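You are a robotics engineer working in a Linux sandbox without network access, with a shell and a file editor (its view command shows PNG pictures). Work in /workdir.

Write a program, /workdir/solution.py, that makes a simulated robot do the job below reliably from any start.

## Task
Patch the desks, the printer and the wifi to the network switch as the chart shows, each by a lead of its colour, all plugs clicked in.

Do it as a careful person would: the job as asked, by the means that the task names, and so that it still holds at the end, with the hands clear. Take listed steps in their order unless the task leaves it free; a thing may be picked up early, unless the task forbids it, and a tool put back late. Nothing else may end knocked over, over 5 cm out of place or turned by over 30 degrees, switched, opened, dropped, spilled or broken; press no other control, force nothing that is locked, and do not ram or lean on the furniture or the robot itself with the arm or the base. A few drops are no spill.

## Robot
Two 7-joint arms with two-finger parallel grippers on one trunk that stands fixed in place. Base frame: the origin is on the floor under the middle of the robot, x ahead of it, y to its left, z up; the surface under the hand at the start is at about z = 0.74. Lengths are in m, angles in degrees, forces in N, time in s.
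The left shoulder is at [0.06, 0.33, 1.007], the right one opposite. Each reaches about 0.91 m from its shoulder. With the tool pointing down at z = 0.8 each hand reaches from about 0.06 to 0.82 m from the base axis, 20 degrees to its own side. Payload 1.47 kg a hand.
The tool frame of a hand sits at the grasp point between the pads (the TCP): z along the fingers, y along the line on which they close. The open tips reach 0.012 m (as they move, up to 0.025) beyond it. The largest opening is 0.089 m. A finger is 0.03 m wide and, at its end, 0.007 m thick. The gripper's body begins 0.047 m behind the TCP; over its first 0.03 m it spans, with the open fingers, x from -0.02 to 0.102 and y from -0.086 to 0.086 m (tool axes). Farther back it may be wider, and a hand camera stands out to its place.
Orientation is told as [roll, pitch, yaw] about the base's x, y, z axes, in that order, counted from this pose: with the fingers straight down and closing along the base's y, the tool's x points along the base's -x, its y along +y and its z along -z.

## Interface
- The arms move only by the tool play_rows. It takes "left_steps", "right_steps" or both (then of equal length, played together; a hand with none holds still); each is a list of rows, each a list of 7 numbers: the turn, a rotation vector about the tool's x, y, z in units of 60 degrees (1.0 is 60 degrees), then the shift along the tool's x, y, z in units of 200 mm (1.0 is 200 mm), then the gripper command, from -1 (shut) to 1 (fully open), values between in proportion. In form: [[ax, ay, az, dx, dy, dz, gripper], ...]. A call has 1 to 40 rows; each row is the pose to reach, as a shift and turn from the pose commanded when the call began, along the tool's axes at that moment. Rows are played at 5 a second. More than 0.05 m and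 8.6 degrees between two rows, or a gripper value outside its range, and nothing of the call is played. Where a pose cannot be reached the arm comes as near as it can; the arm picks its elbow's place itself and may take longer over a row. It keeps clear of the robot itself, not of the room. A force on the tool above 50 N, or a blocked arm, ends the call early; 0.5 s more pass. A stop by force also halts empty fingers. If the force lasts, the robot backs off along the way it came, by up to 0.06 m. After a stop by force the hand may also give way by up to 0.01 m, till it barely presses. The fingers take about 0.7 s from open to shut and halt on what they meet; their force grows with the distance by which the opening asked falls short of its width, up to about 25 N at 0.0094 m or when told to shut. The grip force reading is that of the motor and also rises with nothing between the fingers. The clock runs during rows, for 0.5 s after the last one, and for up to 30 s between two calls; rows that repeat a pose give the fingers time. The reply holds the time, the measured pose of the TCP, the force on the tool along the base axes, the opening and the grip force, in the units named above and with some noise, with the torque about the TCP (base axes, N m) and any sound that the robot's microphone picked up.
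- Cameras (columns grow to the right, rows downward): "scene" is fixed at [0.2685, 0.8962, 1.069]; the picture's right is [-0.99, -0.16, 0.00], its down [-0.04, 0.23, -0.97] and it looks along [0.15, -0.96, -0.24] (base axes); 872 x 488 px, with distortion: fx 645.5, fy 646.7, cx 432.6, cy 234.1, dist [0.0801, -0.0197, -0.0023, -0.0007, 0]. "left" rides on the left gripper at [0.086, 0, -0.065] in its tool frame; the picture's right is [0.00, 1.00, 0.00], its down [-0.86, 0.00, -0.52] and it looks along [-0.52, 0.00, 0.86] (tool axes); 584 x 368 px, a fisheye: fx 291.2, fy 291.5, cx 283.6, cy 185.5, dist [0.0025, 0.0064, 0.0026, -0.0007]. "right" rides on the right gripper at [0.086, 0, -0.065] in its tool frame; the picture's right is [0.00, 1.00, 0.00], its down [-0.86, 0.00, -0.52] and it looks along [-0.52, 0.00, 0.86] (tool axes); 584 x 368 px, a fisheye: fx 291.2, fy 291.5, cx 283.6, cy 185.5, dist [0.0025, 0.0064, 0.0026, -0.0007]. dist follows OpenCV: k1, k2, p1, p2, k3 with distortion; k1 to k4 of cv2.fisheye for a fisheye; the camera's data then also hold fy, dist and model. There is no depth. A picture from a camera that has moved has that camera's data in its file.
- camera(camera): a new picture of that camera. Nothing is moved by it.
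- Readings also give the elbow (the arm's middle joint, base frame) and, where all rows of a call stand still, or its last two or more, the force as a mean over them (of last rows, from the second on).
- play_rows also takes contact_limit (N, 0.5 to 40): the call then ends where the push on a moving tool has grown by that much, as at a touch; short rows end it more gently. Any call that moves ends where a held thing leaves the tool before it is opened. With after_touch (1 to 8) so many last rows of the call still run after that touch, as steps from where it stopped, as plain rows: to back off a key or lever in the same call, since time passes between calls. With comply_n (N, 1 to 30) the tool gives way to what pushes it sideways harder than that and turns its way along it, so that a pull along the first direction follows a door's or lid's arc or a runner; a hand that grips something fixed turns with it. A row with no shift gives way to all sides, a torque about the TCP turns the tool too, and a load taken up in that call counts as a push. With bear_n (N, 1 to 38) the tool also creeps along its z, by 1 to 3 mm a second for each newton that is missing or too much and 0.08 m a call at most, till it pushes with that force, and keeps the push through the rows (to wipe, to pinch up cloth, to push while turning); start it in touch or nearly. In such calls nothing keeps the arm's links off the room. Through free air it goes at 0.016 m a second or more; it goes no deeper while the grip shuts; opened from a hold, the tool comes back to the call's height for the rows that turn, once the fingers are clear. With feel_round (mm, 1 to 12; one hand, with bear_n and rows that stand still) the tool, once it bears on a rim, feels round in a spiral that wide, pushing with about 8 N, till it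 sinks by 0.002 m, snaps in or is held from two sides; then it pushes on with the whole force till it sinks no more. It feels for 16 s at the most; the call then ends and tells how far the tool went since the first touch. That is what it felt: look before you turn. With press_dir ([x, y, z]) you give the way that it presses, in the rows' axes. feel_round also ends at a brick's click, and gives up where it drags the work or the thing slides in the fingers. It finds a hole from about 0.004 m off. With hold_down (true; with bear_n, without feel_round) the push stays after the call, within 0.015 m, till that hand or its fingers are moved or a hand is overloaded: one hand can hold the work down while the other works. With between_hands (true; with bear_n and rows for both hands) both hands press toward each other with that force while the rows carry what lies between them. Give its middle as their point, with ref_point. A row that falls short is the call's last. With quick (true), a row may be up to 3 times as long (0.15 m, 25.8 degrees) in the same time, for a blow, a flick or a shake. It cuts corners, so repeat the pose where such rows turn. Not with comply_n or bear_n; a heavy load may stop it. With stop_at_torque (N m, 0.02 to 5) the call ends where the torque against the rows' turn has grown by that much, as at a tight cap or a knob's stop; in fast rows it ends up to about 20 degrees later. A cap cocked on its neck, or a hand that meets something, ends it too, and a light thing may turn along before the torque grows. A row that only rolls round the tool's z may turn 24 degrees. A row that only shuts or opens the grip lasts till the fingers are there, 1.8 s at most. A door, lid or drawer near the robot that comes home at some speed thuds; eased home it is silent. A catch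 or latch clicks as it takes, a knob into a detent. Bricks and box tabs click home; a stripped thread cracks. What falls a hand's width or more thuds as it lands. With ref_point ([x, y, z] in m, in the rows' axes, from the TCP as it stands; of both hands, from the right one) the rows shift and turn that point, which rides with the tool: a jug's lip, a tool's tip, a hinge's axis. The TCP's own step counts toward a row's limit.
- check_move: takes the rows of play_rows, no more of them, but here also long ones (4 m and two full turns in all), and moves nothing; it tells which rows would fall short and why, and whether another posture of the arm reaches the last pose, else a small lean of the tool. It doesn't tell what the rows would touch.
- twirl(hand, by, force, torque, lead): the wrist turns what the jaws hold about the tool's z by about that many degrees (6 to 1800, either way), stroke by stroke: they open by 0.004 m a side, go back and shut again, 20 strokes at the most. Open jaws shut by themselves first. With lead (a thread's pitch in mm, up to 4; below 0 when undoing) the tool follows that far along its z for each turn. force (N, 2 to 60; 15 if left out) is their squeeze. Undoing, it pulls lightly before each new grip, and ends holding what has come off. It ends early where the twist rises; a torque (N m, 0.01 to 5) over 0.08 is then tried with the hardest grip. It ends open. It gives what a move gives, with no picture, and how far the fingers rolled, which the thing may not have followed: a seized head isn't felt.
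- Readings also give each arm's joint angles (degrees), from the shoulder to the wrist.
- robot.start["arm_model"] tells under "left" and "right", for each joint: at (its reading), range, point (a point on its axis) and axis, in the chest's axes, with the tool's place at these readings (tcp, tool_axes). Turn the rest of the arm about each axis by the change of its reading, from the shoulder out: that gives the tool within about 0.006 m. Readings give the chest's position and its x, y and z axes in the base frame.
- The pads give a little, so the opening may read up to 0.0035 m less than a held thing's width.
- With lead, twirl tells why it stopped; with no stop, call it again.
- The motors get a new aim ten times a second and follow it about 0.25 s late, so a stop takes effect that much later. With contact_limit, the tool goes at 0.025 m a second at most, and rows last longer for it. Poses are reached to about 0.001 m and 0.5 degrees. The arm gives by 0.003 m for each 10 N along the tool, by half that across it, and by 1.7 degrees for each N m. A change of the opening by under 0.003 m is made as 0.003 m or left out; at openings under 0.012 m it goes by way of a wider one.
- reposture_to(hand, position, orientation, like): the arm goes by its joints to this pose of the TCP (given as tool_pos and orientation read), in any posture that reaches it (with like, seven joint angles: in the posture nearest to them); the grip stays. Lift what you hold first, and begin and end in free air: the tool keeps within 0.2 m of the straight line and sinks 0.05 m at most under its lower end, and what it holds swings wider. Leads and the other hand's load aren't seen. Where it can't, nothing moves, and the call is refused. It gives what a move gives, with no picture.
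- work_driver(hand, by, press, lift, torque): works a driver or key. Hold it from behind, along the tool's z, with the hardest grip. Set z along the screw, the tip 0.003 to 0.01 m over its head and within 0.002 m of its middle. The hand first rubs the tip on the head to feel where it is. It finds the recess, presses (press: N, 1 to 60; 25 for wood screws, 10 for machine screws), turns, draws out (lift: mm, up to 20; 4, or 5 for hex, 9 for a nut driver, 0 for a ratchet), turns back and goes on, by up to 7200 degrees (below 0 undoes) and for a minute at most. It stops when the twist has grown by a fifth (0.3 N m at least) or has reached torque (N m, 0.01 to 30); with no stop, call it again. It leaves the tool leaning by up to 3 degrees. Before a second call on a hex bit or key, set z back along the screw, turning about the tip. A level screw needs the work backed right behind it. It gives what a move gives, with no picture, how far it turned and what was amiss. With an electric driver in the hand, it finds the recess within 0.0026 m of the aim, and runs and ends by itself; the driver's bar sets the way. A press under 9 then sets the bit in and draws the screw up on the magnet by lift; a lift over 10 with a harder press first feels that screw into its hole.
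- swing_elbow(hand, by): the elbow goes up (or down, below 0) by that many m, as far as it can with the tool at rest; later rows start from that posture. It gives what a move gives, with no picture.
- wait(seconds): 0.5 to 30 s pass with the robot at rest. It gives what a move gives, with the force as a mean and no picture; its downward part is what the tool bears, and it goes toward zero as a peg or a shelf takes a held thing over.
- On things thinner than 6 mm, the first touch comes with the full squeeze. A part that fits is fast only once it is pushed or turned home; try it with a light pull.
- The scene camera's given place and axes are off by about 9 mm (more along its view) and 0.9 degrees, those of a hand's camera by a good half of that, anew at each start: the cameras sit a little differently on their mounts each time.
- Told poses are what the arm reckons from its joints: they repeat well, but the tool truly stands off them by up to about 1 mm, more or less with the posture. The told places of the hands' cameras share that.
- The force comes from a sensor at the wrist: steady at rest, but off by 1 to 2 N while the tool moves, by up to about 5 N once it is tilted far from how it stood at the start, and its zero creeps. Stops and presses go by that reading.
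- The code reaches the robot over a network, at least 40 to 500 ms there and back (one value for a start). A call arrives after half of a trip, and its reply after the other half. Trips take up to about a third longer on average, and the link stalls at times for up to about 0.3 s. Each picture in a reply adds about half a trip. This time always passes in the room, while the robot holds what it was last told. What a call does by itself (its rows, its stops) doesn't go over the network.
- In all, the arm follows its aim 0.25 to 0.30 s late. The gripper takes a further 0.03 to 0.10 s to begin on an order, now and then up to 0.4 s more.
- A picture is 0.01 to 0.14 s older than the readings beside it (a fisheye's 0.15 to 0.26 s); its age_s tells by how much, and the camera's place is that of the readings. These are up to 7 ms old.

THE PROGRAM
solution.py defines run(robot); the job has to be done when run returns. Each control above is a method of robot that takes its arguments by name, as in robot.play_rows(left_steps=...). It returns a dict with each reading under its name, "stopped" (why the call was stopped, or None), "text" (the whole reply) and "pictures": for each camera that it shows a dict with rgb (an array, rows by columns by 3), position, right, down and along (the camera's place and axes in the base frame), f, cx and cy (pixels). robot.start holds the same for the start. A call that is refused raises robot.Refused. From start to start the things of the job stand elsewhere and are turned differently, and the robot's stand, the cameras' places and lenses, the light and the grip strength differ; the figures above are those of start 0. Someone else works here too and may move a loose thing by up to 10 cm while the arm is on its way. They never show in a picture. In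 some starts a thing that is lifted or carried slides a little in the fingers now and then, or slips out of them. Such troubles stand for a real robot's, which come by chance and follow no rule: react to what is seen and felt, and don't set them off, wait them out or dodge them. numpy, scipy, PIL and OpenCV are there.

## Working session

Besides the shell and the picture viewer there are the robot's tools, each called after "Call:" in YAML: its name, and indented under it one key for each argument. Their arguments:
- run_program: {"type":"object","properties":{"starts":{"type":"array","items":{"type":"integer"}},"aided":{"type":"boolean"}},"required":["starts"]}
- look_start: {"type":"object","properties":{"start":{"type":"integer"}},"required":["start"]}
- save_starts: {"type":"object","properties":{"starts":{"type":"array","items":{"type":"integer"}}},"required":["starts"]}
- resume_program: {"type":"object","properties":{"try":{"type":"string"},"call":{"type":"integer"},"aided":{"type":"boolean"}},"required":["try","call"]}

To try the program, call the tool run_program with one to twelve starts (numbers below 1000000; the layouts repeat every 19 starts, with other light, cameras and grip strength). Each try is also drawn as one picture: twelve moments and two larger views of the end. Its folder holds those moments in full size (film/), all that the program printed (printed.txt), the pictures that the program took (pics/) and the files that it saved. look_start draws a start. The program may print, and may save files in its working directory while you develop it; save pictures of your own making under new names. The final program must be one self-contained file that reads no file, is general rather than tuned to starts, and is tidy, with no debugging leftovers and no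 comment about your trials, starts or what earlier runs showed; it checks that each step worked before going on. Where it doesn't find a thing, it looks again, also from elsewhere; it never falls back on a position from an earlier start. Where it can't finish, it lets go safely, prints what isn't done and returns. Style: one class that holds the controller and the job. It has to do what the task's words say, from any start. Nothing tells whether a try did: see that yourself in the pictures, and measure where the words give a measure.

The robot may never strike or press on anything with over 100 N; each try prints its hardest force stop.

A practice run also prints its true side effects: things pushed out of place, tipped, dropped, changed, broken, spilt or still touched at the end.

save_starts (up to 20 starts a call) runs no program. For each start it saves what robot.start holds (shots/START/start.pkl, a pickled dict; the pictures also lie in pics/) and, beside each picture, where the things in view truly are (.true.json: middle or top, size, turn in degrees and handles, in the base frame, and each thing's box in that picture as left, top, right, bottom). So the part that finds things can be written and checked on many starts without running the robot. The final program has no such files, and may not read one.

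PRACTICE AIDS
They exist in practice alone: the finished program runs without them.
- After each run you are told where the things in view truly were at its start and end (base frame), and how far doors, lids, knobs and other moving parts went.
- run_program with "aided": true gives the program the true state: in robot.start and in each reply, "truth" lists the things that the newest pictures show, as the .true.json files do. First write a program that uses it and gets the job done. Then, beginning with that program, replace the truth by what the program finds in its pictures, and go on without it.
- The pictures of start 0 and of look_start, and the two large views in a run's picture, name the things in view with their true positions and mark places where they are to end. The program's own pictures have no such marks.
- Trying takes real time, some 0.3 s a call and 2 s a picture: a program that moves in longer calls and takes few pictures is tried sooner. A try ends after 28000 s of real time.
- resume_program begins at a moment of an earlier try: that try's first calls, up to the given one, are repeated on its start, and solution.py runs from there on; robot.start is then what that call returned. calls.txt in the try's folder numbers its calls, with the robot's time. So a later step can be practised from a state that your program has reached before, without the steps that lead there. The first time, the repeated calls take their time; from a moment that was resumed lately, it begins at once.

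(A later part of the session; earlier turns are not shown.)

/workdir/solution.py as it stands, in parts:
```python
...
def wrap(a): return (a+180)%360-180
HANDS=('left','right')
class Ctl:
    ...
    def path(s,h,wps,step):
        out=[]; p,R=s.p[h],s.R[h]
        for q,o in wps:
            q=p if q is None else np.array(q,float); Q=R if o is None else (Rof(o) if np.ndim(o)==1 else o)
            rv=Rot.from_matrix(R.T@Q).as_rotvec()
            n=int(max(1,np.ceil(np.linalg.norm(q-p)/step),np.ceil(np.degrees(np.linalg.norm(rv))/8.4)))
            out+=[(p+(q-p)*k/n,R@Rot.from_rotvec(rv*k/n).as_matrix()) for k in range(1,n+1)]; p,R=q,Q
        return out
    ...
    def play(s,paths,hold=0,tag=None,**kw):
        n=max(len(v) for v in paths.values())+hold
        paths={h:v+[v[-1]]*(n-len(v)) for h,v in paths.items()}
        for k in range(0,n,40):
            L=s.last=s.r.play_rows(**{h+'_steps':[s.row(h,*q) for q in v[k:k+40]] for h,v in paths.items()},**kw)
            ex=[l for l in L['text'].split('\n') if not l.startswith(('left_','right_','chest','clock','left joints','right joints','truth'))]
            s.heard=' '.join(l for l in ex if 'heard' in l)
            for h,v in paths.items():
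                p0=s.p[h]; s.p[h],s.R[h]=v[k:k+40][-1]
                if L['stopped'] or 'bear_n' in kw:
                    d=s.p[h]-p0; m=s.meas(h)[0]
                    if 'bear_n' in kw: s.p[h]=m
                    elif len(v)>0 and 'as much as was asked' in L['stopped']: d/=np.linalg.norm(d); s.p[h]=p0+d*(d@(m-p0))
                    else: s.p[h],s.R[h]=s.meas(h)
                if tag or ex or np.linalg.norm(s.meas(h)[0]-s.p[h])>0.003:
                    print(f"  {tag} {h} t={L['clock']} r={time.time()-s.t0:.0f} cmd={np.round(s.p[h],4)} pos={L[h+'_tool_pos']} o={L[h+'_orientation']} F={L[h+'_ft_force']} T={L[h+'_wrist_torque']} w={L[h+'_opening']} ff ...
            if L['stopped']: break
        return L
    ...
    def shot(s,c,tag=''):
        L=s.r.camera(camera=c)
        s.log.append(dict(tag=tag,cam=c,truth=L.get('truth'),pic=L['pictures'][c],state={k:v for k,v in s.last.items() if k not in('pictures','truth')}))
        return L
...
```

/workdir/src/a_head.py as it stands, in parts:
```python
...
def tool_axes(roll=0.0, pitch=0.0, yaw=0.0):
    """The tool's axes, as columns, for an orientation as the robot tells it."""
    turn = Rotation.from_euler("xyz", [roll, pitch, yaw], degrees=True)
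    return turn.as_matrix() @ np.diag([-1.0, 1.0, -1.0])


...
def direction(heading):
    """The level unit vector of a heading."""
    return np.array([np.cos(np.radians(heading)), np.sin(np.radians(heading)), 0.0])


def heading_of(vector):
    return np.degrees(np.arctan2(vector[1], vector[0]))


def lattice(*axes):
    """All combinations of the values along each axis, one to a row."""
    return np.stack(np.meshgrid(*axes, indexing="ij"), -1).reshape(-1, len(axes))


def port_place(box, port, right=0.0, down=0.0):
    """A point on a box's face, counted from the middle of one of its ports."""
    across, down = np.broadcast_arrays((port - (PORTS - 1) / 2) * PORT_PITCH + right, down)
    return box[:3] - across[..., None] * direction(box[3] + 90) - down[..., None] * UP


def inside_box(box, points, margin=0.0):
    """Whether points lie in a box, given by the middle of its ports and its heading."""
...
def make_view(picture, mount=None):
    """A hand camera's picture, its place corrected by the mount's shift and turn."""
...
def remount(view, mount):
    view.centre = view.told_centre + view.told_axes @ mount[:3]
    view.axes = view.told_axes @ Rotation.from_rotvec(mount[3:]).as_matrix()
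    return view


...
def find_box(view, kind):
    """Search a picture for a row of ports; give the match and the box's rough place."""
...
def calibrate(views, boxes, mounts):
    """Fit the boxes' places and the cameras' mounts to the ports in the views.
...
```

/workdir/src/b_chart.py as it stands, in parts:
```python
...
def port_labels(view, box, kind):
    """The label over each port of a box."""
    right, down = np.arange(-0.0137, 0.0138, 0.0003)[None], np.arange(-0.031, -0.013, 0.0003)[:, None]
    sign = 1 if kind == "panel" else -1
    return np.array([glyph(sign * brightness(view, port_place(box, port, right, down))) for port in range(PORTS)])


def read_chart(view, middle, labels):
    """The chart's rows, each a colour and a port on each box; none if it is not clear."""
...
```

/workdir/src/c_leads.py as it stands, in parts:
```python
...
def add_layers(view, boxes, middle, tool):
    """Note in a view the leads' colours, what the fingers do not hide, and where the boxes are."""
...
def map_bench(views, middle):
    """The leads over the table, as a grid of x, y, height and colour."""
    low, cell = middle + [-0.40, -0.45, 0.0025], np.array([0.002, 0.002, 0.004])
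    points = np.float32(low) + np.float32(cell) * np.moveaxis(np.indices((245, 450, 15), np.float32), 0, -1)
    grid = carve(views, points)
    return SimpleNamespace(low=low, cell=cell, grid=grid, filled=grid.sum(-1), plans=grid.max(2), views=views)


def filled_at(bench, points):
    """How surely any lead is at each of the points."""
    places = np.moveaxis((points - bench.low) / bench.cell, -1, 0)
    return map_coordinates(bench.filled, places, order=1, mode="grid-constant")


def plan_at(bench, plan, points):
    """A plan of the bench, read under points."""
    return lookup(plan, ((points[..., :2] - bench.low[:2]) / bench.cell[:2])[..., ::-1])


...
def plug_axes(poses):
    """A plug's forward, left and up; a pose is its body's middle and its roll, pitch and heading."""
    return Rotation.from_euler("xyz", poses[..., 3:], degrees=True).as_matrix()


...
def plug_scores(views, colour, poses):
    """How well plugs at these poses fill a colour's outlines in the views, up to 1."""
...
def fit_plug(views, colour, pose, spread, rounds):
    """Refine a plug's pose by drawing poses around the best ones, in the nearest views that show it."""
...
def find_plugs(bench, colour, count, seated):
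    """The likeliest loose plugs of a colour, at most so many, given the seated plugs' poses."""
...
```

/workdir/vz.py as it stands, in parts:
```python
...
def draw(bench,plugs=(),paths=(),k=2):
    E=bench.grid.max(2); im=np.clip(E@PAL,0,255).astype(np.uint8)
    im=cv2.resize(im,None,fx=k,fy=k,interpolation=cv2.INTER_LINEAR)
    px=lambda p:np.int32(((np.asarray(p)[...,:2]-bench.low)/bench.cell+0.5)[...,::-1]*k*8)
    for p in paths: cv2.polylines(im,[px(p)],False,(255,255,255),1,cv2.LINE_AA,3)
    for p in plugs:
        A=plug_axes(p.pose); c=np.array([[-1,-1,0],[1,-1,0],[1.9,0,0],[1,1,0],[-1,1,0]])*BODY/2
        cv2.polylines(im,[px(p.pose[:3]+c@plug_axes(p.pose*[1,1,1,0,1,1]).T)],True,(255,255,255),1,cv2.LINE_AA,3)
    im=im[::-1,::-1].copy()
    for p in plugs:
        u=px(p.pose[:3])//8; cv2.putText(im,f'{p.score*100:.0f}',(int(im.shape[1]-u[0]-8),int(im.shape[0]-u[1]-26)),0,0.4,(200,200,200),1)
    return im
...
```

```bash
cd /workdir; cat > src/d_plan.py <<'E'


# ---------------------------------------------------------------- grasps and plans

def reaches(hand, pose):
    """Whether a hand can stand at a pose with its fingers about down."""
    offset = pose[:2] - SHOULDER * [1, SIDE[hand]]
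    return (np.linalg.norm(offset) < REACH and -26 < SIDE[hand] * (pose[5] - heading_of(offset)) < 280
            and SIDE[hand] * pose[1] > -0.2)


@functools.cache
def gripper_points():
    """Points all over the fingers, their links, the gripper's body and its camera, in the tool frame."""
    blocks = (((-0.015, 0.015), 0.025, (-0.018, TIP_LENGTH)), ((-0.02, 0.02), 0.05, (-0.04, -0.03)),
              ((-0.022, 0.022), 0.066, (-0.06, -0.042)), ((-0.035, 0.035), 0.053, (-0.2, -0.047)),
              ((-0.055, 0.0), 0.04, (-0.2, -0.083)), ((0.035, 0.115), 0.025, (-0.12, -0.045)))
    return np.vstack([lattice(np.linspace(*x, 5), np.linspace(-y, y, 7), np.linspace(*z, 2)) for x, y, z in blocks])


def clutter(bench, pose, opening, core):
    """The volume of leads, in cubic mm, in the way of fingers that come down round a core this wide."""
    spots = lattice(np.linspace(-0.016, 0.016, 17), np.arange(core / 2 + 0.003, opening / 2 + 0.013, 0.002),
                    np.arange(0.004, 0.05, 0.004))
    spots = spots[(spots[:, 1] < opening / 2 + 0.0075) | (spots[:, 2] > 0.014)]
    axes = np.array([direction(pose[5]), direction(pose[5] + 90), UP])
    return 16 * filled_at(bench, pose[:3] - TIP_LENGTH * UP + np.vstack([spots, spots * [1, -1, 1]]) @ axes).sum()


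def room_plan(bench, plug):
    """For each place of the bench, the distance to the nearest lead other than this plug and its leg."""
    free = np.uint8(bench.filled.max(2) < 0.4)
    leg = np.vstack([plug.pose[:2] + 0.01 * direction(plug.pose[5])[:2], plug.cord[:-4]])
    pixels = np.int32(np.round((leg - bench.low[:2]) / bench.cell[:2]))[:, ::-1]
    cv2.polylines(free, [pixels], False, 1, 6)
    cv2.polylines(free, [pixels[:2]], False, 1, 10)
    return cv2.distanceTransform(free, cv2.DIST_L2, 3) * np.float32(bench.cell[0])


def cramp(bench, room, place, heading):
    """How cramped a plug would lie at a place, from 0 to 1."""
    along = place + np.outer([-0.025, -0.01, 0.005, 0.02], direction(heading))
    return np.clip(1 - plan_at(bench, room, along) / 0.035, 0, 1).mean()


def covering(plugs, ports):
    """How much a lead patched between two ports is likely to cover these loose plugs."""
    boots = [port - [0.045, 0, 0] for port in ports]
    sag = np.sqrt(max((CORD_LENGTH / 2 - 0.015) ** 2 - np.sum((boots[0] - boots[1]) ** 2) / 4, 0))
    corners = [ports[0], boots[0], (boots[0] + boots[1]) / 2 - [sag, 0, 0], boots[1], ports[1]]
    cord = np.vstack([np.linspace(a, b, 15) for a, b in itertools.pairwise(corners)])[:, :2]
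    gaps = [np.linalg.norm(cord - plug.pose[:2] + 0.008 * direction(plug.pose[5])[:2], axis=1).min() for plug in plugs]
    return sum(np.exp(-(gap / 0.04) ** 2) for gap in gaps)


def best_start(covers, extras):
    """The lead and job to begin with so that, over all jobs, the fewest plugs get covered.

    covers[lead, job] is what a job does to a lead; extras has the cost of each possible beginning.
    """
    @functools.cache
    def cost(leads, jobs):
        return min((min(covers[lead, list(jobs)].sum(), 2) + cost(leads | {lead}, jobs | {job})
                    for lead, job in extras if lead not in leads and job not in jobs), default=0.0)

    return min(extras, key=lambda start: extras[start] + cost(frozenset(start[:1]), frozenset(start[1:])))
E
cat > src/e_job.py <<'E'


# ---------------------------------------------------------------- the controller and the job

class Patcher:
    """Moves the two arms and patches the leads.

    A tool pose is x, y, z, roll, pitch and yaw; its yaw counts on past half a turn.
    """

    def __init__(self, robot):
        self.robot, self.reply, self.sounds = robot, robot.start, ""
        self.pose = {hand: np.zeros(6) for hand in HANDS}
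        self.pose = {hand: self.measured(hand) for hand in HANDS}
        self.opening = dict.fromkeys(HANDS, LOOK_OPENING)
        self.mounts = {hand: np.zeros(6) for hand in HANDS}
        self.boxes, self.middle, self.labels, self.jobs = {}, None, {}, []
        self.failures = []      # places where a grasp came to nothing

    # ------------------------------------------------------------ moving

    def measured(self, hand):
        pose = np.array([*self.reply[f"{hand}_tool_pos"], *self.reply[f"{hand}_orientation"]], float)
        pose[5] = self.pose[hand][5] + wrap(pose[5] - self.pose[hand][5])
        return pose

    def force(self, hand):
        return np.array(self.reply[f"{hand}_ft_force"], float)

    def width(self, hand):
        return self.reply[f"{hand}_opening"]

    def row(self, hand, pose):
        axes = tool_axes(*self.pose[hand][3:])
        turn = Rotation.from_matrix(axes.T @ tool_axes(*pose[3:])).as_rotvec(degrees=True)
        shift = axes.T @ (pose[:3] - self.pose[hand][:3])
        return [*map(float, turn / 60), *map(float, shift / 0.2), 2 * self.opening[hand] / FULL_OPENING - 1]

    def move(self, routes, step=0.045, hold=1, pressing=False, **limits):
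        """Take the hands through their poses in straight lines; false if they were stopped.

        Unless a hand is pressing, and so stands off its aim, its pose is then read anew.
        """
        paths = {}
        for hand, route in routes.items():
            paths[hand] = []
            for start, end in itertools.pairwise([self.pose[hand], *map(np.array, route)]):
                count = max(np.linalg.norm((end - start)[:3]) / step, np.linalg.norm((end - start)[3:]) / 8, 1)
                paths[hand] += list(np.linspace(start, end, int(np.ceil(count)) + 1)[1:])
        length = max(map(len, paths.values())) + hold
        self.sounds = ""
        for first in range(0, length, 20):
            parts = {hand: (path + path[-1:] * length)[first:min(first + 20, length)] for hand, path in paths.items()}
            self.reply = self.robot.play_rows(
                **{f"{hand}_steps": [self.row(hand, pose) for pose in part] for hand, part in parts.items()}, **limits)
            self.sounds += " ".join(line for line in self.reply["text"].splitlines() if "heard" in line)
            for hand, part in parts.items():
                self.pose[hand] = part[-1]
            if self.reply["stopped"]:
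                break
        if self.reply["stopped"] or not pressing:
            self.pose.update({hand: self.measured(hand) for hand in routes})
        return not self.reply["stopped"]

    def go(self, hand, *route, **options):
        return self.move({hand: route}, **options)

    def grip(self, hand, opening):
        self.opening[hand] = opening
        self.go(hand, self.pose[hand], hold=0, pressing=True)

    def at_height(self, pose, z):
        return np.array([*pose[:2], z, *pose[3:]])

    def rise(self, hand):
        """Take the empty hand straight up out of the leads."""
        self.go(hand, self.at_height(self.pose[hand], max(self.pose[hand][2], TRAVEL_Z)), step=0.03, hold=0)

    def lower(self, hand, pose):
        """Go gently down to a pose, or till something is touched and then a little back."""
        for _ in range(3):
            before = self.force(hand)
            if self.go(hand, pose, step=0.004, hold=0, contact_limit=3):
                return
            if (self.force(hand) - before)[2] > 1.0:
                break
        self.go(hand, self.pose[hand] + [0, 0, 0.001, 0, 0, 0], hold=0)

    def parking(self, hand):
        return np.array([0.30, SIDE[hand] * 0.40, 1.05, 0, 0, 0])

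    def gripper_clear(self, pose):
        """Whether the gripper keeps off the boxes and the file rack at a pose."""
        points = pose[:3] + gripper_points() @ tool_axes(*pose[3:]).T
        in_rack = np.all((points - self.middle > RACK[0]) & (points - self.middle < RACK[1]), axis=1)
        return not (in_rack.any() or any(inside_box(box, points, 0.003).any() for box in self.boxes.values()))

    # ------------------------------------------------------------ looking

    def look(self, hand):
        view = make_view(self.robot.camera(camera=hand)["pictures"][hand], self.mounts[hand])
        view.hand, view.opening = hand, self.width(hand)
        return view

    def look_at_leads(self, hand):
        return add_layers(self.look(hand), self.boxes, self.middle, self.measured(hand))

    def camera_pose(self, centre, pitch, yaw=0.0):
        """The tool pose that puts the hand's camera at a place."""
        return np.array([*(centre - tool_axes(0, pitch, yaw) @ CAMERA_IN_TOOL), 0, pitch, yaw])

    def find_boxes(self):
        """Find the panel and the switch, calibrate the cameras on them and note their labels."""
        kinds = dict(zip(HANDS, ("panel", "switch")))
        for back, aside in ((0, 0), (0.06, 0.08), (0.06, -0.08), (0.12, 0)):
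            self.move({hand: [[0.42 - back, 0.04 + aside + SIDE[hand] * 0.16, 0.96, 0, -30, 0]] for hand in HANDS}, hold=2)
            views = [self.look(hand) for hand in HANDS]
            matches, boxes = zip(*[find_box(view, kinds[view.hand]) for view in views])
            if matches[0] < 0.7 or matches[1] < 0.4 or boxes[0][1] - boxes[1][1] < 0.9 * BOX_SIZE[1]:
                continue
            boxes = dict(zip(HANDS, boxes))
            for distance, pitch, yaw in ((0.20, -30, 0), (0.19, -25, 22), (0.19, -25, -15), (0.19, -5, 0)):
                sight = tool_axes(0, pitch - 23, yaw)[:, 2]
                self.move({hand: [self.camera_pose(boxes[hand][:3] - distance * sight, pitch, yaw)] for hand in HANDS}, hold=2)
                views += [self.look(hand) for hand in HANDS]
                if len(views) == 4:
                    boxes = {view.hand: find_box(view, kinds[view.hand])[1] for view in views[2:]}
            boxes, mounts, agreed = calibrate(views, {kinds[hand]: boxes[hand] for hand in HANDS}, self.mounts)
            if min(agreed.values()) >= 2 * PORTS:
                self.boxes, self.mounts = boxes, mounts
                self.middle = (boxes["panel"][:3] + boxes["switch"][:3]) / 2 - PORT_HEIGHT * UP
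                self.labels = {kinds[view.hand]: port_labels(remount(view, mounts[view.hand]), boxes[kinds[view.hand]], kinds[view.hand])
                               for view in views[2:4]}
                return True
        return False

    def find_jobs(self):
        """Read the chart behind the boxes until two pictures agree."""
        readings = []
        for hand, aside, height, pitch in (("left", 0, 0.33, -54), ("left", 0.04, 0.30, -58), ("left", -0.04, 0.36, -50),
                                           ("right", 0, 0.33, -54), ("right", -0.04, 0.30, -58), ("right", 0.04, 0.36, -50)):
            self.move({other: [self.parking(other)] for other in HANDS if other != hand})
            self.go(hand, [*(self.middle + [-0.10, aside, height]), 0, pitch, 0], hold=2)
            jobs = read_chart(self.look(hand), self.middle, self.labels)
            if jobs and jobs in readings:
                self.jobs = jobs
                break
            readings.append(jobs)
        self.move({hand: [self.parking(hand)] for hand in HANDS})
        return bool(self.jobs)

    def survey(self, attempt):
        """Map the leads from ten places over the bench, which shift from one attempt to the next."""
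        shift = 0.02 * min(attempt, 1) * direction(135 * attempt) - [0.01, 0.01, 0] * np.sign([attempt] * 3)
        self.opening = dict.fromkeys(HANDS, LOOK_OPENING)
        views = []
        for x, y, pitch in ((-0.07, 0.35, 13), (-0.20, 0.25, -6), (-0.13, 0.13, 20), (-0.34, 0.13, 6), (-0.29, 0.31, 10)):
            poses = {}
            for hand in HANDS:
                centre = self.middle + (shift + [x, y, 0.29]) * [1, SIDE[hand], 1]
                centre[0] = min(centre[0], REACH - 0.08)
                bearing = SIDE[hand] * heading_of(centre[:2] + [0.08, 0] - SHOULDER * [1, SIDE[hand]])
                poses[hand] = [self.camera_pose(centre, pitch, SIDE[hand] * max(bearing - 20, 0))]
            self.move(poses, hold=2)
            views += [self.look_at_leads(hand) for hand in HANDS]
        return map_bench(views, self.middle)

    def port(self, job, kind):
        return port_place(self.boxes[kind], job.ports[kind])

    def seated_pose(self, job, kind):
        heading = self.boxes[kind][3]
        return np.array([*(self.port(job, kind) - (NOSE_TIP - SEATED_DEPTH) * direction(heading)), 0, 0, heading])

    def check_seated(self, bench):
        """Reopen the ports whose plugs are no longer there."""
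        for job in self.jobs:
            for kind in list(job.seated):
                body = self.seated_pose(job, kind)[:3] + lattice([-0.008, -0.004, 0.0], [-0.003, 0.003], [-0.002, 0.002])
                if filled_at(bench, body).mean() < 0.25:
                    job.seated.remove(kind)

    def find_leads(self, bench, colour):
        """The loose plugs of a colour, each with its partner: another loose plug or a job's seated one."""
        jobs = [job for job in self.jobs if job.colour == colour]
        count = sum(2 - len(job.seated) for job in jobs)
        plugs = find_plugs(bench, colour, count, [self.seated_pose(job, kind) for job in jobs for kind in job.seated])
        for plug in plugs:
            plug.job = None
        anchors = [SimpleNamespace(colour=colour, pose=self.seated_pose(job, *job.seated), job=job)
                   for job in jobs if len(job.seated) == 1]
        pair_plugs(bench, anchors + plugs, len(plugs) == count)
        return plugs

    # ------------------------------------------------------------ planning

    def ill_luck(self, pose):
        return 0.6 * sum(np.linalg.norm(pose[:2] - place) < 0.012 for place in self.failures)

    def stances(self, place, heading):
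        """The hands, each with its half turns and pose, that can close on a thing lying along a heading."""
        for hand, flip in itertools.product(HANDS, (0, 180)):
            pose = np.array([*place, 0, 0, wrap(heading) + SIDE[hand] * flip])
            if reaches(hand, pose) and self.gripper_clear(pose):
                yield hand, SIDE[hand] * flip, pose

    def plan_grasp(self, bench, plug, port):
        """The best grasp on a plug that is to go to a port, or none if the fingers have no room."""
        grasps = []
        for (back, back_cost), (depth, depth_cost) in itertools.product(
                ((0.0085, 0), (0.0045, 0.15), (0.0125, 0.1)), ((0.004, 0), (0.0015, 0.3))):
            place = plug.pose[:3] - back * direction(plug.pose[5]) + (TIP_LENGTH - depth) * UP
            for (hand, flip, pose), (opening, opening_cost) in itertools.product(
                    self.stances(place, plug.pose[5]), ((0.028, 0), (0.023, 0.1), (0.019, 0.3))):
                risk = clutter(bench, pose, opening, BODY[1]) / 150 + self.ill_luck(pose)
                direct = reaches(hand, np.array([*(port - [0.015, 0, 0]), 0, 0, flip]))
                cost = (risk + back_cost + depth_cost + opening_cost + 0.4 * bool(flip) + 2 * (not direct)
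                        - 0.5 * SIDE[hand] * (port[1] + pose[1] - self.middle[1]))
                if risk < 1:
                    grasps.append(SimpleNamespace(hand=hand, flip=flip, pose=pose, opening=opening,
                                                  back=back, depth=depth, direct=direct, cost=cost))
        return min(grasps, key=lambda grasp: grasp.cost, default=None)

    def on_bench(self, place, edge):
        """Whether a place is well on the free part of the table, or at most so far from the boxes."""
        x, y = (place - self.middle)[:2]
        return -edge < x < -0.05 and abs(y) < 0.385

    def plan_pull(self, bench, plug):
        """The best grasp on a plug's cord, and the shift that draws the plug into the clear."""
        holds = []
        for k in range(3, len(plug.cord) - 3, 2):
            heights = bench.low[2] + bench.cell[2] * np.arange(bench.filled.shape[2])
            column = filled_at(bench, lattice(*plug.cord[k][:, None], heights)) ** 2
            if column.max() < 0.2:
                continue
            z = max(column @ heights / column.sum() - 0.005, TABLE_Z - 0.001) + TIP_LENGTH
            bend = abs(wrap(heading_of(plug.cord[k - 3] - plug.cord[k]) - heading_of(plug.cord[k] - plug.cord[k + 3])))
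            for hand, flip, pose in self.stances([*plug.cord[k], z], heading_of(plug.cord[k - 2] - plug.cord[k + 2])):
                cost = (clutter(bench, pose, 0.014, 0.006) / 150 + self.ill_luck(pose) + 0.03 * k + bend / 60
                        + 0.3 * bool(flip) - 0.5 * SIDE[hand] * pose[1])
                holds.append(SimpleNamespace(hand=hand, pose=pose, opening=0.014, cost=cost))
        room = room_plan(bench, plug)
        pulls = []
        for hold in sorted(holds, key=lambda hold: hold.cost)[:6]:
            away = heading_of(hold.pose[:2] - plug.pose[:2])
            for length, turn in itertools.product((0.05, 0.075, 0.10, 0.13, 0.16), range(-60, 61, 20)):
                shift = length * direction(away + turn)
                end, place = hold.pose + [*shift, 0, 0, 0], plug.pose[:3] + shift
                if reaches(hold.hand, end) and self.gripper_clear(end) and self.on_bench(end[:3], 0.37) and self.on_bench(place, 0.31):
                    cost = hold.cost + 3 * cramp(bench, room, place, plug.pose[5]) + 3 * length + abs(turn) / 150
                    pulls.append(SimpleNamespace(**{**vars(hold), "end": end, "cost": cost}))
        return min(pulls, key=lambda pull: pull.cost, default=None)

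    def plan_spot(self, bench, plug, grasp, port):
        """A clear spot to lay a held plug on, from where some hand can take it to its port."""
        room = room_plan(bench, plug)
        takers = [hand for hand in HANDS if reaches(hand, np.array([*(port - [0.015, 0, 0]), 0, 0, 0]))]
        spots = []
        for x, y, heading in lattice(np.arange(-0.28, -0.09, 0.02), np.arange(-0.3, 0.31, 0.02), [-40, 0, 40]):
            pose = np.array([*(self.middle + [x, y, TIP_LENGTH]), 0, 0, heading + grasp.flip])
            if reaches(grasp.hand, pose) and any(reaches(hand, pose + [0.02, -0.03 * SIDE[hand], 0, 0, 0, 90 * SIDE[hand] - pose[5]]) for hand in takers):
                leg = pose[:2] - plug.cord[-1]
                taut = plug.partner is not None and plug.partner.job is not None and np.linalg.norm(pose[:2] - plug.partner.pose[:2]) > 0.34
                cost = (3 * cramp(bench, room, pose[:3], heading) + 2 * np.linalg.norm(pose[:2] - plug.pose[:2])
                        + abs(wrap(heading - heading_of(leg))) / 120 + 3 * taut + self.ill_luck(pose))
                spots.append((cost, *pose))
        return np.array(min(spots)[1:])

    def next_task(self, bench, patient):
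        """The plug to move next, with its job and box; a begun lead comes first."""
        begun = [job for job in self.jobs if len(job.seated) == 1]
        for job in begun:
            for plug in self.find_leads(bench, job.colour):
                if plug.partner is not None and plug.partner.job is job:
                    return plug, job, (set(self.boxes) - job.seated).pop()
        jobs = [job for job in self.jobs if not job.seated and all(job.colour != other.colour for other in begun)]
        if begun and patient:
            return None
        plugs = [plug for colour in {job.colour for job in jobs} for plug in self.find_leads(bench, colour)]
        leads = [(plug, plug.partner) for plug in plugs if plug.partner is not None and plug.pose[1] > plug.partner.pose[1]]
        if not patient and not leads:
            leads = [(plug,) for plug in plugs]
        firsts, extras = {}, {}
        for (i, lead), (j, job) in itertools.product(enumerate(leads), enumerate(jobs)):
            if lead[0].colour == job.colour:
                costs = {kind: self.first_cost(bench, plug, self.port(job, kind)) for kind, plug in zip(self.boxes, lead)}
                kind = min(costs, key=costs.get)
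                firsts[i, j], extras[i, j] = (dict(zip(self.boxes, lead))[kind], job, kind), 0.3 * sum(costs.values())
        if not extras:
            return None
        covers = np.array([[covering(lead, [self.port(job, kind) for kind in self.boxes]) for job in jobs] for lead in leads])
        return firsts[best_start(covers, extras)]

    def first_cost(self, bench, plug, port):
        """How ill it suits to begin a lead by taking this plug to this port."""
        if not hasattr(plug, "blocked"):
            plug.blocked = self.plan_grasp(bench, plug, port) is None
        cost = np.linalg.norm(port[:2] - plug.pose[:2]) + 1.5 * plug.blocked
        if plug.partner is not None:
            other = plug.partner.pose
            crosses = (port[1] - other[1]) * (plug.pose[1] - other[1]) < 0
            cost += 0.6 * crosses + 0.6 * (abs(port[1] - other[1]) < 0.04 and port[0] - other[0] < 0.1)
        return cost

    # ------------------------------------------------------------ handling

    def approach(self, hand, pose, opening):
        """Bring a hand over a pose while the other one parks."""
        self.opening[hand] = opening
        above = self.at_height(pose, max(pose[2] + 0.07, TABLE_Z + 0.105))
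        routes = {other: [self.parking(other)] for other in HANDS}
        routes[hand] = [self.at_height(pose, TRAVEL_Z + 0.02), above]
        self.move(routes, hold=2)
        miss = self.pose[hand] - above
        return np.linalg.norm(miss[:3]) < 0.006 and np.linalg.norm(miss[3:]) < 3

    def take(self, hand, pose):
        """Come down round a thing and shut the fingers; give the width held, or zero if stopped too high."""
        self.lower(hand, pose)
        if self.pose[hand][2] > pose[2] + 0.0055:
            return 0.0
        self.grip(hand, 0.0)
        return self.width(hand)

    def let_go(self, hand, opening):
        self.grip(hand, opening)
        self.rise(hand)

    def pick(self, bench, plug, grasp):
        """Check from above that the plug is still there, and grip it; give its place in the hand."""
        hand = grasp.hand
        if not self.approach(hand, grasp.pose, grasp.opening):
            return None
        view = self.look_at_leads(hand)
        found = fit_plug([view, *bench.views], plug.colour, plug.pose, 0.6, 5).pose
        if plug_scores([view], plug.colour, found[None])[0] < 0.3:
            return None
        if found[2] < TABLE_Z + 0.009:
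            found[2], found[4] = max(found[2] - 0.0015, TABLE_Z + BODY[2] / 2), 0.0
        turn = wrap(found[5] - plug.pose[5])
        pose = np.array([*(found[:3] - grasp.back * direction(found[5]) + (TIP_LENGTH - grasp.depth) * UP), 0, 0, grasp.pose[5] + turn])
        self.go(hand, self.at_height(pose, self.pose[hand][2] - 0.015), hold=0)
        if not 0.011 < self.take(hand, pose) < 0.0165:
            self.let_go(hand, grasp.opening)
            return None
        offset = self.measured(hand)[:3] - found[:3]
        return SimpleNamespace(ahead=-offset @ direction(found[5]), below=offset[2], pitch=found[4],
                               upright=self.width(hand) > 0.0134)

    def carry(self, hand, *route):
        """Move a held lead, stopping if it catches; false if it caught or was lost."""
        for _ in range(3):
            before = self.force(hand)
            if self.go(hand, route[0], step=0.02, hold=0, contact_limit=4):
                return self.width(hand) > 0.002 and (len(route) == 1 or self.carry(hand, *route[1:]))
            if self.width(hand) < 0.002 or np.linalg.norm(self.force(hand) - before) > 2.5:
                break
        return False

    def put_down(self, hand, opening=0.024):
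        """Lower what the hand holds where it is, clear of the boxes, and let go."""
        pose = self.pose[hand].copy()
        if self.width(hand) > 0.002:
            if not self.gripper_clear(self.at_height(pose, TABLE_Z + TIP_LENGTH)) or pose[0] > self.middle[0] - 0.09:
                pose[0] = min(pose[0], self.middle[0] - 0.13)
                self.carry(hand, pose)
            self.lower(hand, self.at_height(self.pose[hand], TABLE_Z + TIP_LENGTH + 0.002))
        self.let_go(hand, opening)

    def mouth_pose(self, grasp, held, job, kind):
        """The tool pose that holds the plug level, with its nose at a port's mouth."""
        heading, pitch = self.boxes[kind][3], np.radians(held.pitch)
        back = held.ahead * np.cos(pitch) + held.below * np.sin(pitch)
        up = held.below * np.cos(pitch) - held.ahead * np.sin(pitch)
        place = self.port(job, kind) - (NOSE_TIP + back) * direction(heading) + up * UP
        return np.array([*place, 0, held.pitch if grasp.flip else -held.pitch, heading + grasp.flip])

    def push_home(self, hand, mouth, forward):
        """Feel for the port's mouth and push the held plug in until it clicks."""
        for left, up in ((0, 0), (0, 0.003), (0, -0.003), (0.0025, 0), (-0.0025, 0), (0, 0.006), (0, -0.006)):
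            aim = mouth + [0, left, up, 0, 0, 0]
            self.go(hand, aim - 0.005 * forward, step=0.005)
            rest, give = self.force(hand), np.zeros(6)
            for depth in np.arange(0.008, 0.04, 0.003):
                moved = self.go(hand, aim + depth * forward + give, step=0.004, hold=0, pressing=True)
                if "snap" in self.sounds:
                    return True
                load = self.force(hand) - rest
                push, reached = -load @ forward[:3], (self.measured(hand) - aim) @ forward
                if not moved or push > 38 or reached > SEATED_DEPTH + 0.005 or (push > 11 and reached < 0.0025):
                    break
                give[1:3] += 0.7 * load[1:] * [0.00015, 0.0003]
            self.go(hand, aim - 0.005 * forward, step=0.004, hold=0)
            if self.width(hand) < 0.011 or reached > SEATED_DEPTH + 0.005:
                break
        return False

    def insert(self, grasp, held, job, kind):
        """Carry the held plug to its port and seat it."""
        hand, mouth = grasp.hand, self.mouth_pose(grasp, held, job, kind)
        forward = np.append(direction(self.boxes[kind][3]), np.zeros(3))
        ready = mouth - 0.009 * forward
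        if not self.carry(hand, self.at_height(ready - 0.015 * forward, CARRY_Z - 0.01), self.at_height(ready, ready[2] + 0.02)):
            return False
        self.lower(hand, ready)
        if self.pose[hand][2] > ready[2] + 0.004 or not self.push_home(hand, mouth, forward):
            self.carry(hand, self.at_height(ready - 0.005 * forward, CARRY_Z))
            return False
        job.seated.add(kind)
        self.go(hand, self.measured(hand), hold=0, pressing=True)
        self.let_go(hand, 0.021)
        return True

    def pull_clear(self, bench, plug):
        """Draw a plug that cannot be gripped into the clear by its cord."""
        pull = self.plan_pull(bench, plug)
        if pull is None:
            return
        self.failures.append(pull.pose[:2])
        if self.approach(pull.hand, pull.pose, pull.opening):
            if 0.002 < self.take(pull.hand, pull.pose) < 0.007:
                z = self.pose[pull.hand][2] + 0.012
                self.carry(pull.hand, self.at_height(pull.pose, z), self.at_height(pull.end, z))
                self.lower(pull.hand, self.at_height(self.pose[pull.hand], TABLE_Z + TIP_LENGTH + 0.003))
            self.let_go(pull.hand, pull.opening)

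    def advance(self, bench, plug, job, kind):
        """Seat a plug in its port, or else bring it to where that can be done."""
        port = self.port(job, kind)
        grasp = self.plan_grasp(bench, plug, port)
        if grasp is None:
            return self.pull_clear(bench, plug)
        hand, held = grasp.hand, self.pick(bench, plug, grasp)
        if held is None:
            self.failures.append(grasp.pose[:2])
            return self.rise(hand)
        if self.carry(hand, self.at_height(self.pose[hand], CARRY_Z)):
            if grasp.direct and held.upright and abs(held.pitch) < 14 and self.insert(grasp, held, job, kind):
                return
            if self.width(hand) > 0.002:
                spot = self.plan_spot(bench, plug, grasp, port)
                spot[3] = 0 if held.upright else -45 * SIDE[hand]
                self.carry(hand, self.at_height(spot, CARRY_Z))
        self.put_down(hand)

    # ------------------------------------------------------------ the job

    def patch(self):
        """Work through the chart, surveying the bench before each move and after the last."""
        fruitless = 0
        for _ in range(8 * len(self.jobs)):
            bench = self.survey(fruitless)
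            self.check_seated(bench)
            if all(len(job.seated) == 2 for job in self.jobs) or fruitless > 5:
                break
            task = self.next_task(bench, patient=fruitless < 2)
            fruitless = 0 if task else fruitless + 1
            if task:
                self.advance(bench, *task)

    def run(self):
        if not self.find_boxes():
            print("Not done: the panel and the switch were not found.")
        elif not self.find_jobs():
            print("Not done: the chart could not be read.")
        else:
            self.patch()
        self.move({hand: [self.parking(hand)] for hand in HANDS})
        for job in self.jobs:
            if len(job.seated) < 2:
                print(f"Not done: the {COLOURS[job.colour]} lead from panel port {job.ports['panel'] + 1} "
                      f"to switch port {job.ports['switch'] + 1}.")


def run(robot):
    Patcher(robot).run()
E
cat > src/z_dev.py <<'E'


# ================= development hooks (not in the final file)
import sys, os, time, pickle, traceback
np.set_printoptions(precision=4, suppress=True, linewidth=200)
PAL = np.array([[255,120,40],[40,200,40],[0,220,255],[40,40,255]], np.float32)
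def draw(bench, plugs=(), marks=(), k=2, title=''):
    im = cv2.resize(np.clip(bench.plans @ PAL, 0, 255).astype(np.uint8), None, fx=k, fy=k, interpolation=cv2.INTER_LINEAR)
    px = lambda p: np.int32(((np.asarray(p)[..., :2] - bench.low[:2]) / bench.cell[:2] + 0.5)[..., ::-1] * k * 8)
    for p in plugs:
        if hasattr(p, 'cord'):
            for q in px(p.cord): cv2.circle(im, tuple(int(v) for v in q), 6, (255,255,255), -1, cv2.LINE_AA, 3)
        c = np.array([[-1,-1,0],[1,-1,0],[1.9,0,0],[1,1,0],[-1,1,0]]) * BODY / 2
        cv2.polylines(im, [px(p.pose[:3] + c @ plug_axes(p.pose * [1,1,1,0,1,1]).T)], True, (255,255,255), 1, cv2.LINE_AA, 3)
    for m in marks: cv2.polylines(im, [px(np.array([q[:2] for q in m]))], False, (255,0,255), 1, cv2.LINE_AA, 3)
    im = im[::-1, ::-1].copy()
    for p in plugs:
        if hasattr(p, 'score'):
            u = px(p.pose[:3]) // 8; cv2.putText(im, f'{p.score*100:.0f}', (int(im.shape[1]-u[0]-8), int(im.shape[0]-u[1]-26)), 0, 0.4, (200,200,200), 1)
    cv2.putText(im, title, (4, 16), 0, 0.55, (255,255,255), 1)
    return im
def short(v):
    if isinstance(v, SimpleNamespace):
        if hasattr(v, 'grid'): return 'B'
        return '{' + ' '.join(f'{k}={short(x)}' for k, x in vars(v).items() if k not in ('cord', 'partner', 'job')) + '}'
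    if isinstance(v, np.ndarray): return '[' + ' '.join(f'{x:.4f}' if i < 3 else f'{x:.1f}' for i, x in enumerate(v.ravel())) + ']'
    if isinstance(v, (tuple, list)): return '(' + ', '.join(map(short, v)) + ')'
    if isinstance(v, (float, np.floating)): return f'{v:.4f}'
    return str(v)
class Spy:
    def __init__(s, robot): s.r = robot; s.start = robot.start; s.n = 0; s.t0 = time.time(); s.Refused = robot.Refused; s.pic = None
    def play_rows(s, **kw):
        s.n += 1; L = s.r.play_rows(**kw)
        ex = [l[:150] for l in L['text'].split('\n') if not l.startswith(('left_','right_','chest','clock','left joints','right joints','truth','stops so far'))]
        hs = [h for h in HANDS if h + '_steps' in kw]
        if len(hs) == 1 or ex:
            h = hs[0]
            print(f"      #{s.n} t={L['clock']} {h[0]} n={len(kw[h+'_steps'])} cl={kw.get('contact_limit')} p={L[h+'_tool_pos']} o={L[h+'_orientation']} F={L[h+'_ft_force']} w={L[h+'_opening']}", *ex)
        return L
    def camera(s, **kw):
        s.n += 1; L = s.r.camera(**kw); s.pic = L['pictures'][kw['camera']]; return L
class Dev(Patcher):
    step = -1; shots = []; plugs = []; marks = []; bench = None
    def look(s, hand):
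        v = super().look(hand)
        s.shots.append(dict(n=s.robot.n, hand=hand, tool=s.measured(hand), opening=v.opening, pic={k: x for k, x in s.robot.pic.items() if k != 'rgb'}))
        return v
    def survey(s, attempt):
        s.flush(); s.step += 1; s.shots = []; s.plugs = []; s.marks = []; s.bench = None
        s.state = pickle.dumps(dict(call=s.robot.n, boxes=s.boxes, mounts=s.mounts, middle=s.middle, jobs=s.jobs, failures=s.failures, pose=s.pose, opening=s.opening))
        print(f"== step {s.step} call {s.robot.n} t={s.reply['clock']} real={time.time()-s.robot.t0:.0f} cpu={time.process_time():.0f} seated={sum(len(j.seated) for j in s.jobs)}")
        s.bench = super().survey(attempt); s.flush()
        print('  seated fill', [round(float(filled_at(s.bench, s.seated_pose(j, k)[:3] + lattice([-0.008, -0.004, 0.0], [-0.003, 0.003], [-0.002, 0.002])).mean()), 2) for j in s.jobs for k in j.seated])
        return s.bench
    def flush(s):
        if s.bench is not None:
            pickle.dump(dict(state=pickle.loads(s.state), shots=s.shots), open(f'step{s.step:02d}.pkl', 'wb'))
            cv2.imwrite(f'map{s.step:02d}.png', draw(s.bench, s.plugs, s.marks, title=f"{os.path.basename(os.getcwd())} step {s.step}"))
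    def find_leads(s, bench, colour):
        r = super().find_leads(bench, colour); s.plugs += r + [p.partner for p in r if p.partner is not None and p.partner.job is not None]; return r
    def advance(s, bench, plug, job, kind):
        s.marks.append([plug.pose, s.port(job, kind)]); s.flush(); return super().advance(bench, plug, job, kind)
    def plan_pull(s, bench, plug):
        r = super().plan_pull(bench, plug)
        if r: s.marks.append([r.pose, r.end])
        return r
def _log(name, args=False):
    f = getattr(Dev, name)
    def g(s, *a, **k):
        if args: print(f'  > {name}', *map(short, a))
        r = f(s, *a, **k); print(f'  < {name}', short(r)); return r
    setattr(Dev, name, g)
for _n in ('advance', 'pick', 'push_home', 'take', 'put_down'): _log(_n, True)
for _n in ('find_boxes', 'find_jobs', 'plan_pull', 'plan_spot', 'insert'): _log(_n)
_pp = pair_plugs
def pair_plugs(bench, plugs, complete):
    j = _pp(bench, plugs, complete)
    if plugs: print('  pairs', COLOURS[plugs[0].colour], complete, ' '.join(f"{a}{b}{'*' if plugs[a].partner is plugs[b] else ''}:{v[0]:.0f}" for (a, b), v in sorted(j.items(), key=lambda e: e[1][0])[:6]), [round(float(getattr(p, 'score', 9)), 2) for p in plugs])
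    return j
def run(robot):
    real = sys.stdout; sys.stdout = open('out.txt', 'w', buffering=1); p = Dev(Spy(robot))
    try:
        if os.path.exists('/workdir/resume.pkl') and robot.start['clock'] > 0:
            st = pickle.load(open('/workdir/resume.pkl', 'rb'))[int(os.getcwd().split('start')[-1])]; p.robot.n = st.pop('call'); vars(p).update(st); p.find_boxes = p.find_jobs = lambda: True
        p.run()
    except Exception: traceback.print_exc(file=sys.stdout)
    p.flush()
    m = f"END steps={p.step} seated={sum(len(j.seated) for j in p.jobs)} t={p.reply['clock']} real={time.time()-p.robot.t0:.0f} cpu={time.process_time():.0f}"
    print(m); print(m, file=real); sys.stdout = real
E
cat > build.sh <<'E'
#!/bin/bash
# ./build.sh [final]
cd /workdir
cat src/[a-y]_*.py > tmp/final.py
if [ "$1" = final ]; then cp tmp/final.py solution.py; else cat tmp/final.py src/z_dev.py > solution.py; fi
cat tmp/final.py src/z_dev.py > tmp/dev.py
python3 -m py_compile solution.py && wc -l solution.py
E
chmod +x build.sh; ./build.sh; python3 --version; python3 -c "import pyflakes" 2>&1
cat > t17.py <<'E'
exec(open('/workdir/tmp/dev.py').read())
import json
cal=pickle.load(open('data/cal2.pkl','rb'))
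for s in map(int,sys.argv[1:]):
    L=pickle.load(open(f'data/{s}.pkl','rb')); b,m=cal[s]; mid=np.array([b['panel'][0],(b['panel'][1]+b['switch'][1])/2,TABLE_Z])
    p=Dev(SimpleNamespace(start=L[0]['state'])); p.boxes=b; p.middle=mid; p.plugs=[]
    V=[make_view(e['pic'],m[e['cam']]) for e in L]
    p.jobs=read_chart(V[14],mid,{k:port_labels(V[i],b[k],k) for i,k in((2,'panel'),(3,'switch'))}) or [SimpleNamespace(colour=c,ports=dict(panel=i,switch=j),seated=set()) for i,(c,j) in enumerate(zip([0,0,0,1,1,1,2,3],[2,0,4,1,6,3,7,5]))]
    for v,e in zip(V[10:14],L[10:14]):
        S=e['state'];h=e['cam']; v.opening=S[h+'_opening']; add_layers(v,b,mid,np.array([*S[h+'_tool_pos'],*S[h+'_orientation']]))
    t=time.time(); B=map_bench(V[10:14],mid); t1=time.time()
    task=p.next_task(B,True); t2=time.time(); print(short(task),t1-t,t2-t1)
    port=p.port(*task[1:]); g=p.plan_grasp(B,task[0],port); print(short(g)); p.plan_pull(B,task[0]); p.plan_spot(B,task[0],g,port); print(time.time()-t2)
    cv2.imwrite('tmp/a.png',draw(B,p.plugs,p.marks))
E
python3 t17.py 0
```

```text
1153 solution.py
Python 3.13.15
Traceback (most recent call last):
  File "<string>", line 1, in <module>
    import pyflakes
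ModuleNotFoundError: No module named 'pyflakes'
  pairs blue False 13*:4 02*:7 34:7 14:8 01:40 12:41 [0.72, 0.67, 0.66, 0.64, 0.52]
  pairs green False 01:32 02:79 12:104 [0.64, 0.63, 0.35]
  pairs yellow True 01*:2 [0.76, 0.75]
  pairs red True 01*:20 [0.72, 0.47]
({colour=3 pose=[0.4705 -0.0017 0.7961 1.7 -3.1 5.6] score=0.4714 blocked=False}, {colour=3 ports={'panel': 7, 'switch': 5} seated=set()}, switch) 0.5695130825042725 5.910921096801758
{hand=right flip=0 pose=[0.4621 -0.0026 0.8166 0.0 0.0 5.6] opening=0.0280 back=0.0085 depth=0.0040 direct=True cost=-0.0898}
  < plan_pull {hand=right pose=[0.4308 -0.0052 0.7867 0.0 0.0 10.2] opening=0.0140 cost=0.8232 end=[0.2859 -0.0730 0.7867 0.0 0.0 10.2]}
  < plan_spot [0.3679 -0.0699 0.7645 0.0 0.0 -40.0]
0.13882827758789062
```

```bash
cd /workdir; python3 - <<'E'
s=open('src/z_dev.py').read()
s=s.replace("        s.bench = super().survey(attempt); s.flush()\n","        s.bench = super().survey(attempt); s.flush()\n        if s.step >= int(open('/workdir/limit.txt').read()): raise KeyError('limit')\n")
open('src/z_dev.py','w').write(s)
E
echo 4 > limit.txt; ./build.sh
```

```text
1154 solution.py
```

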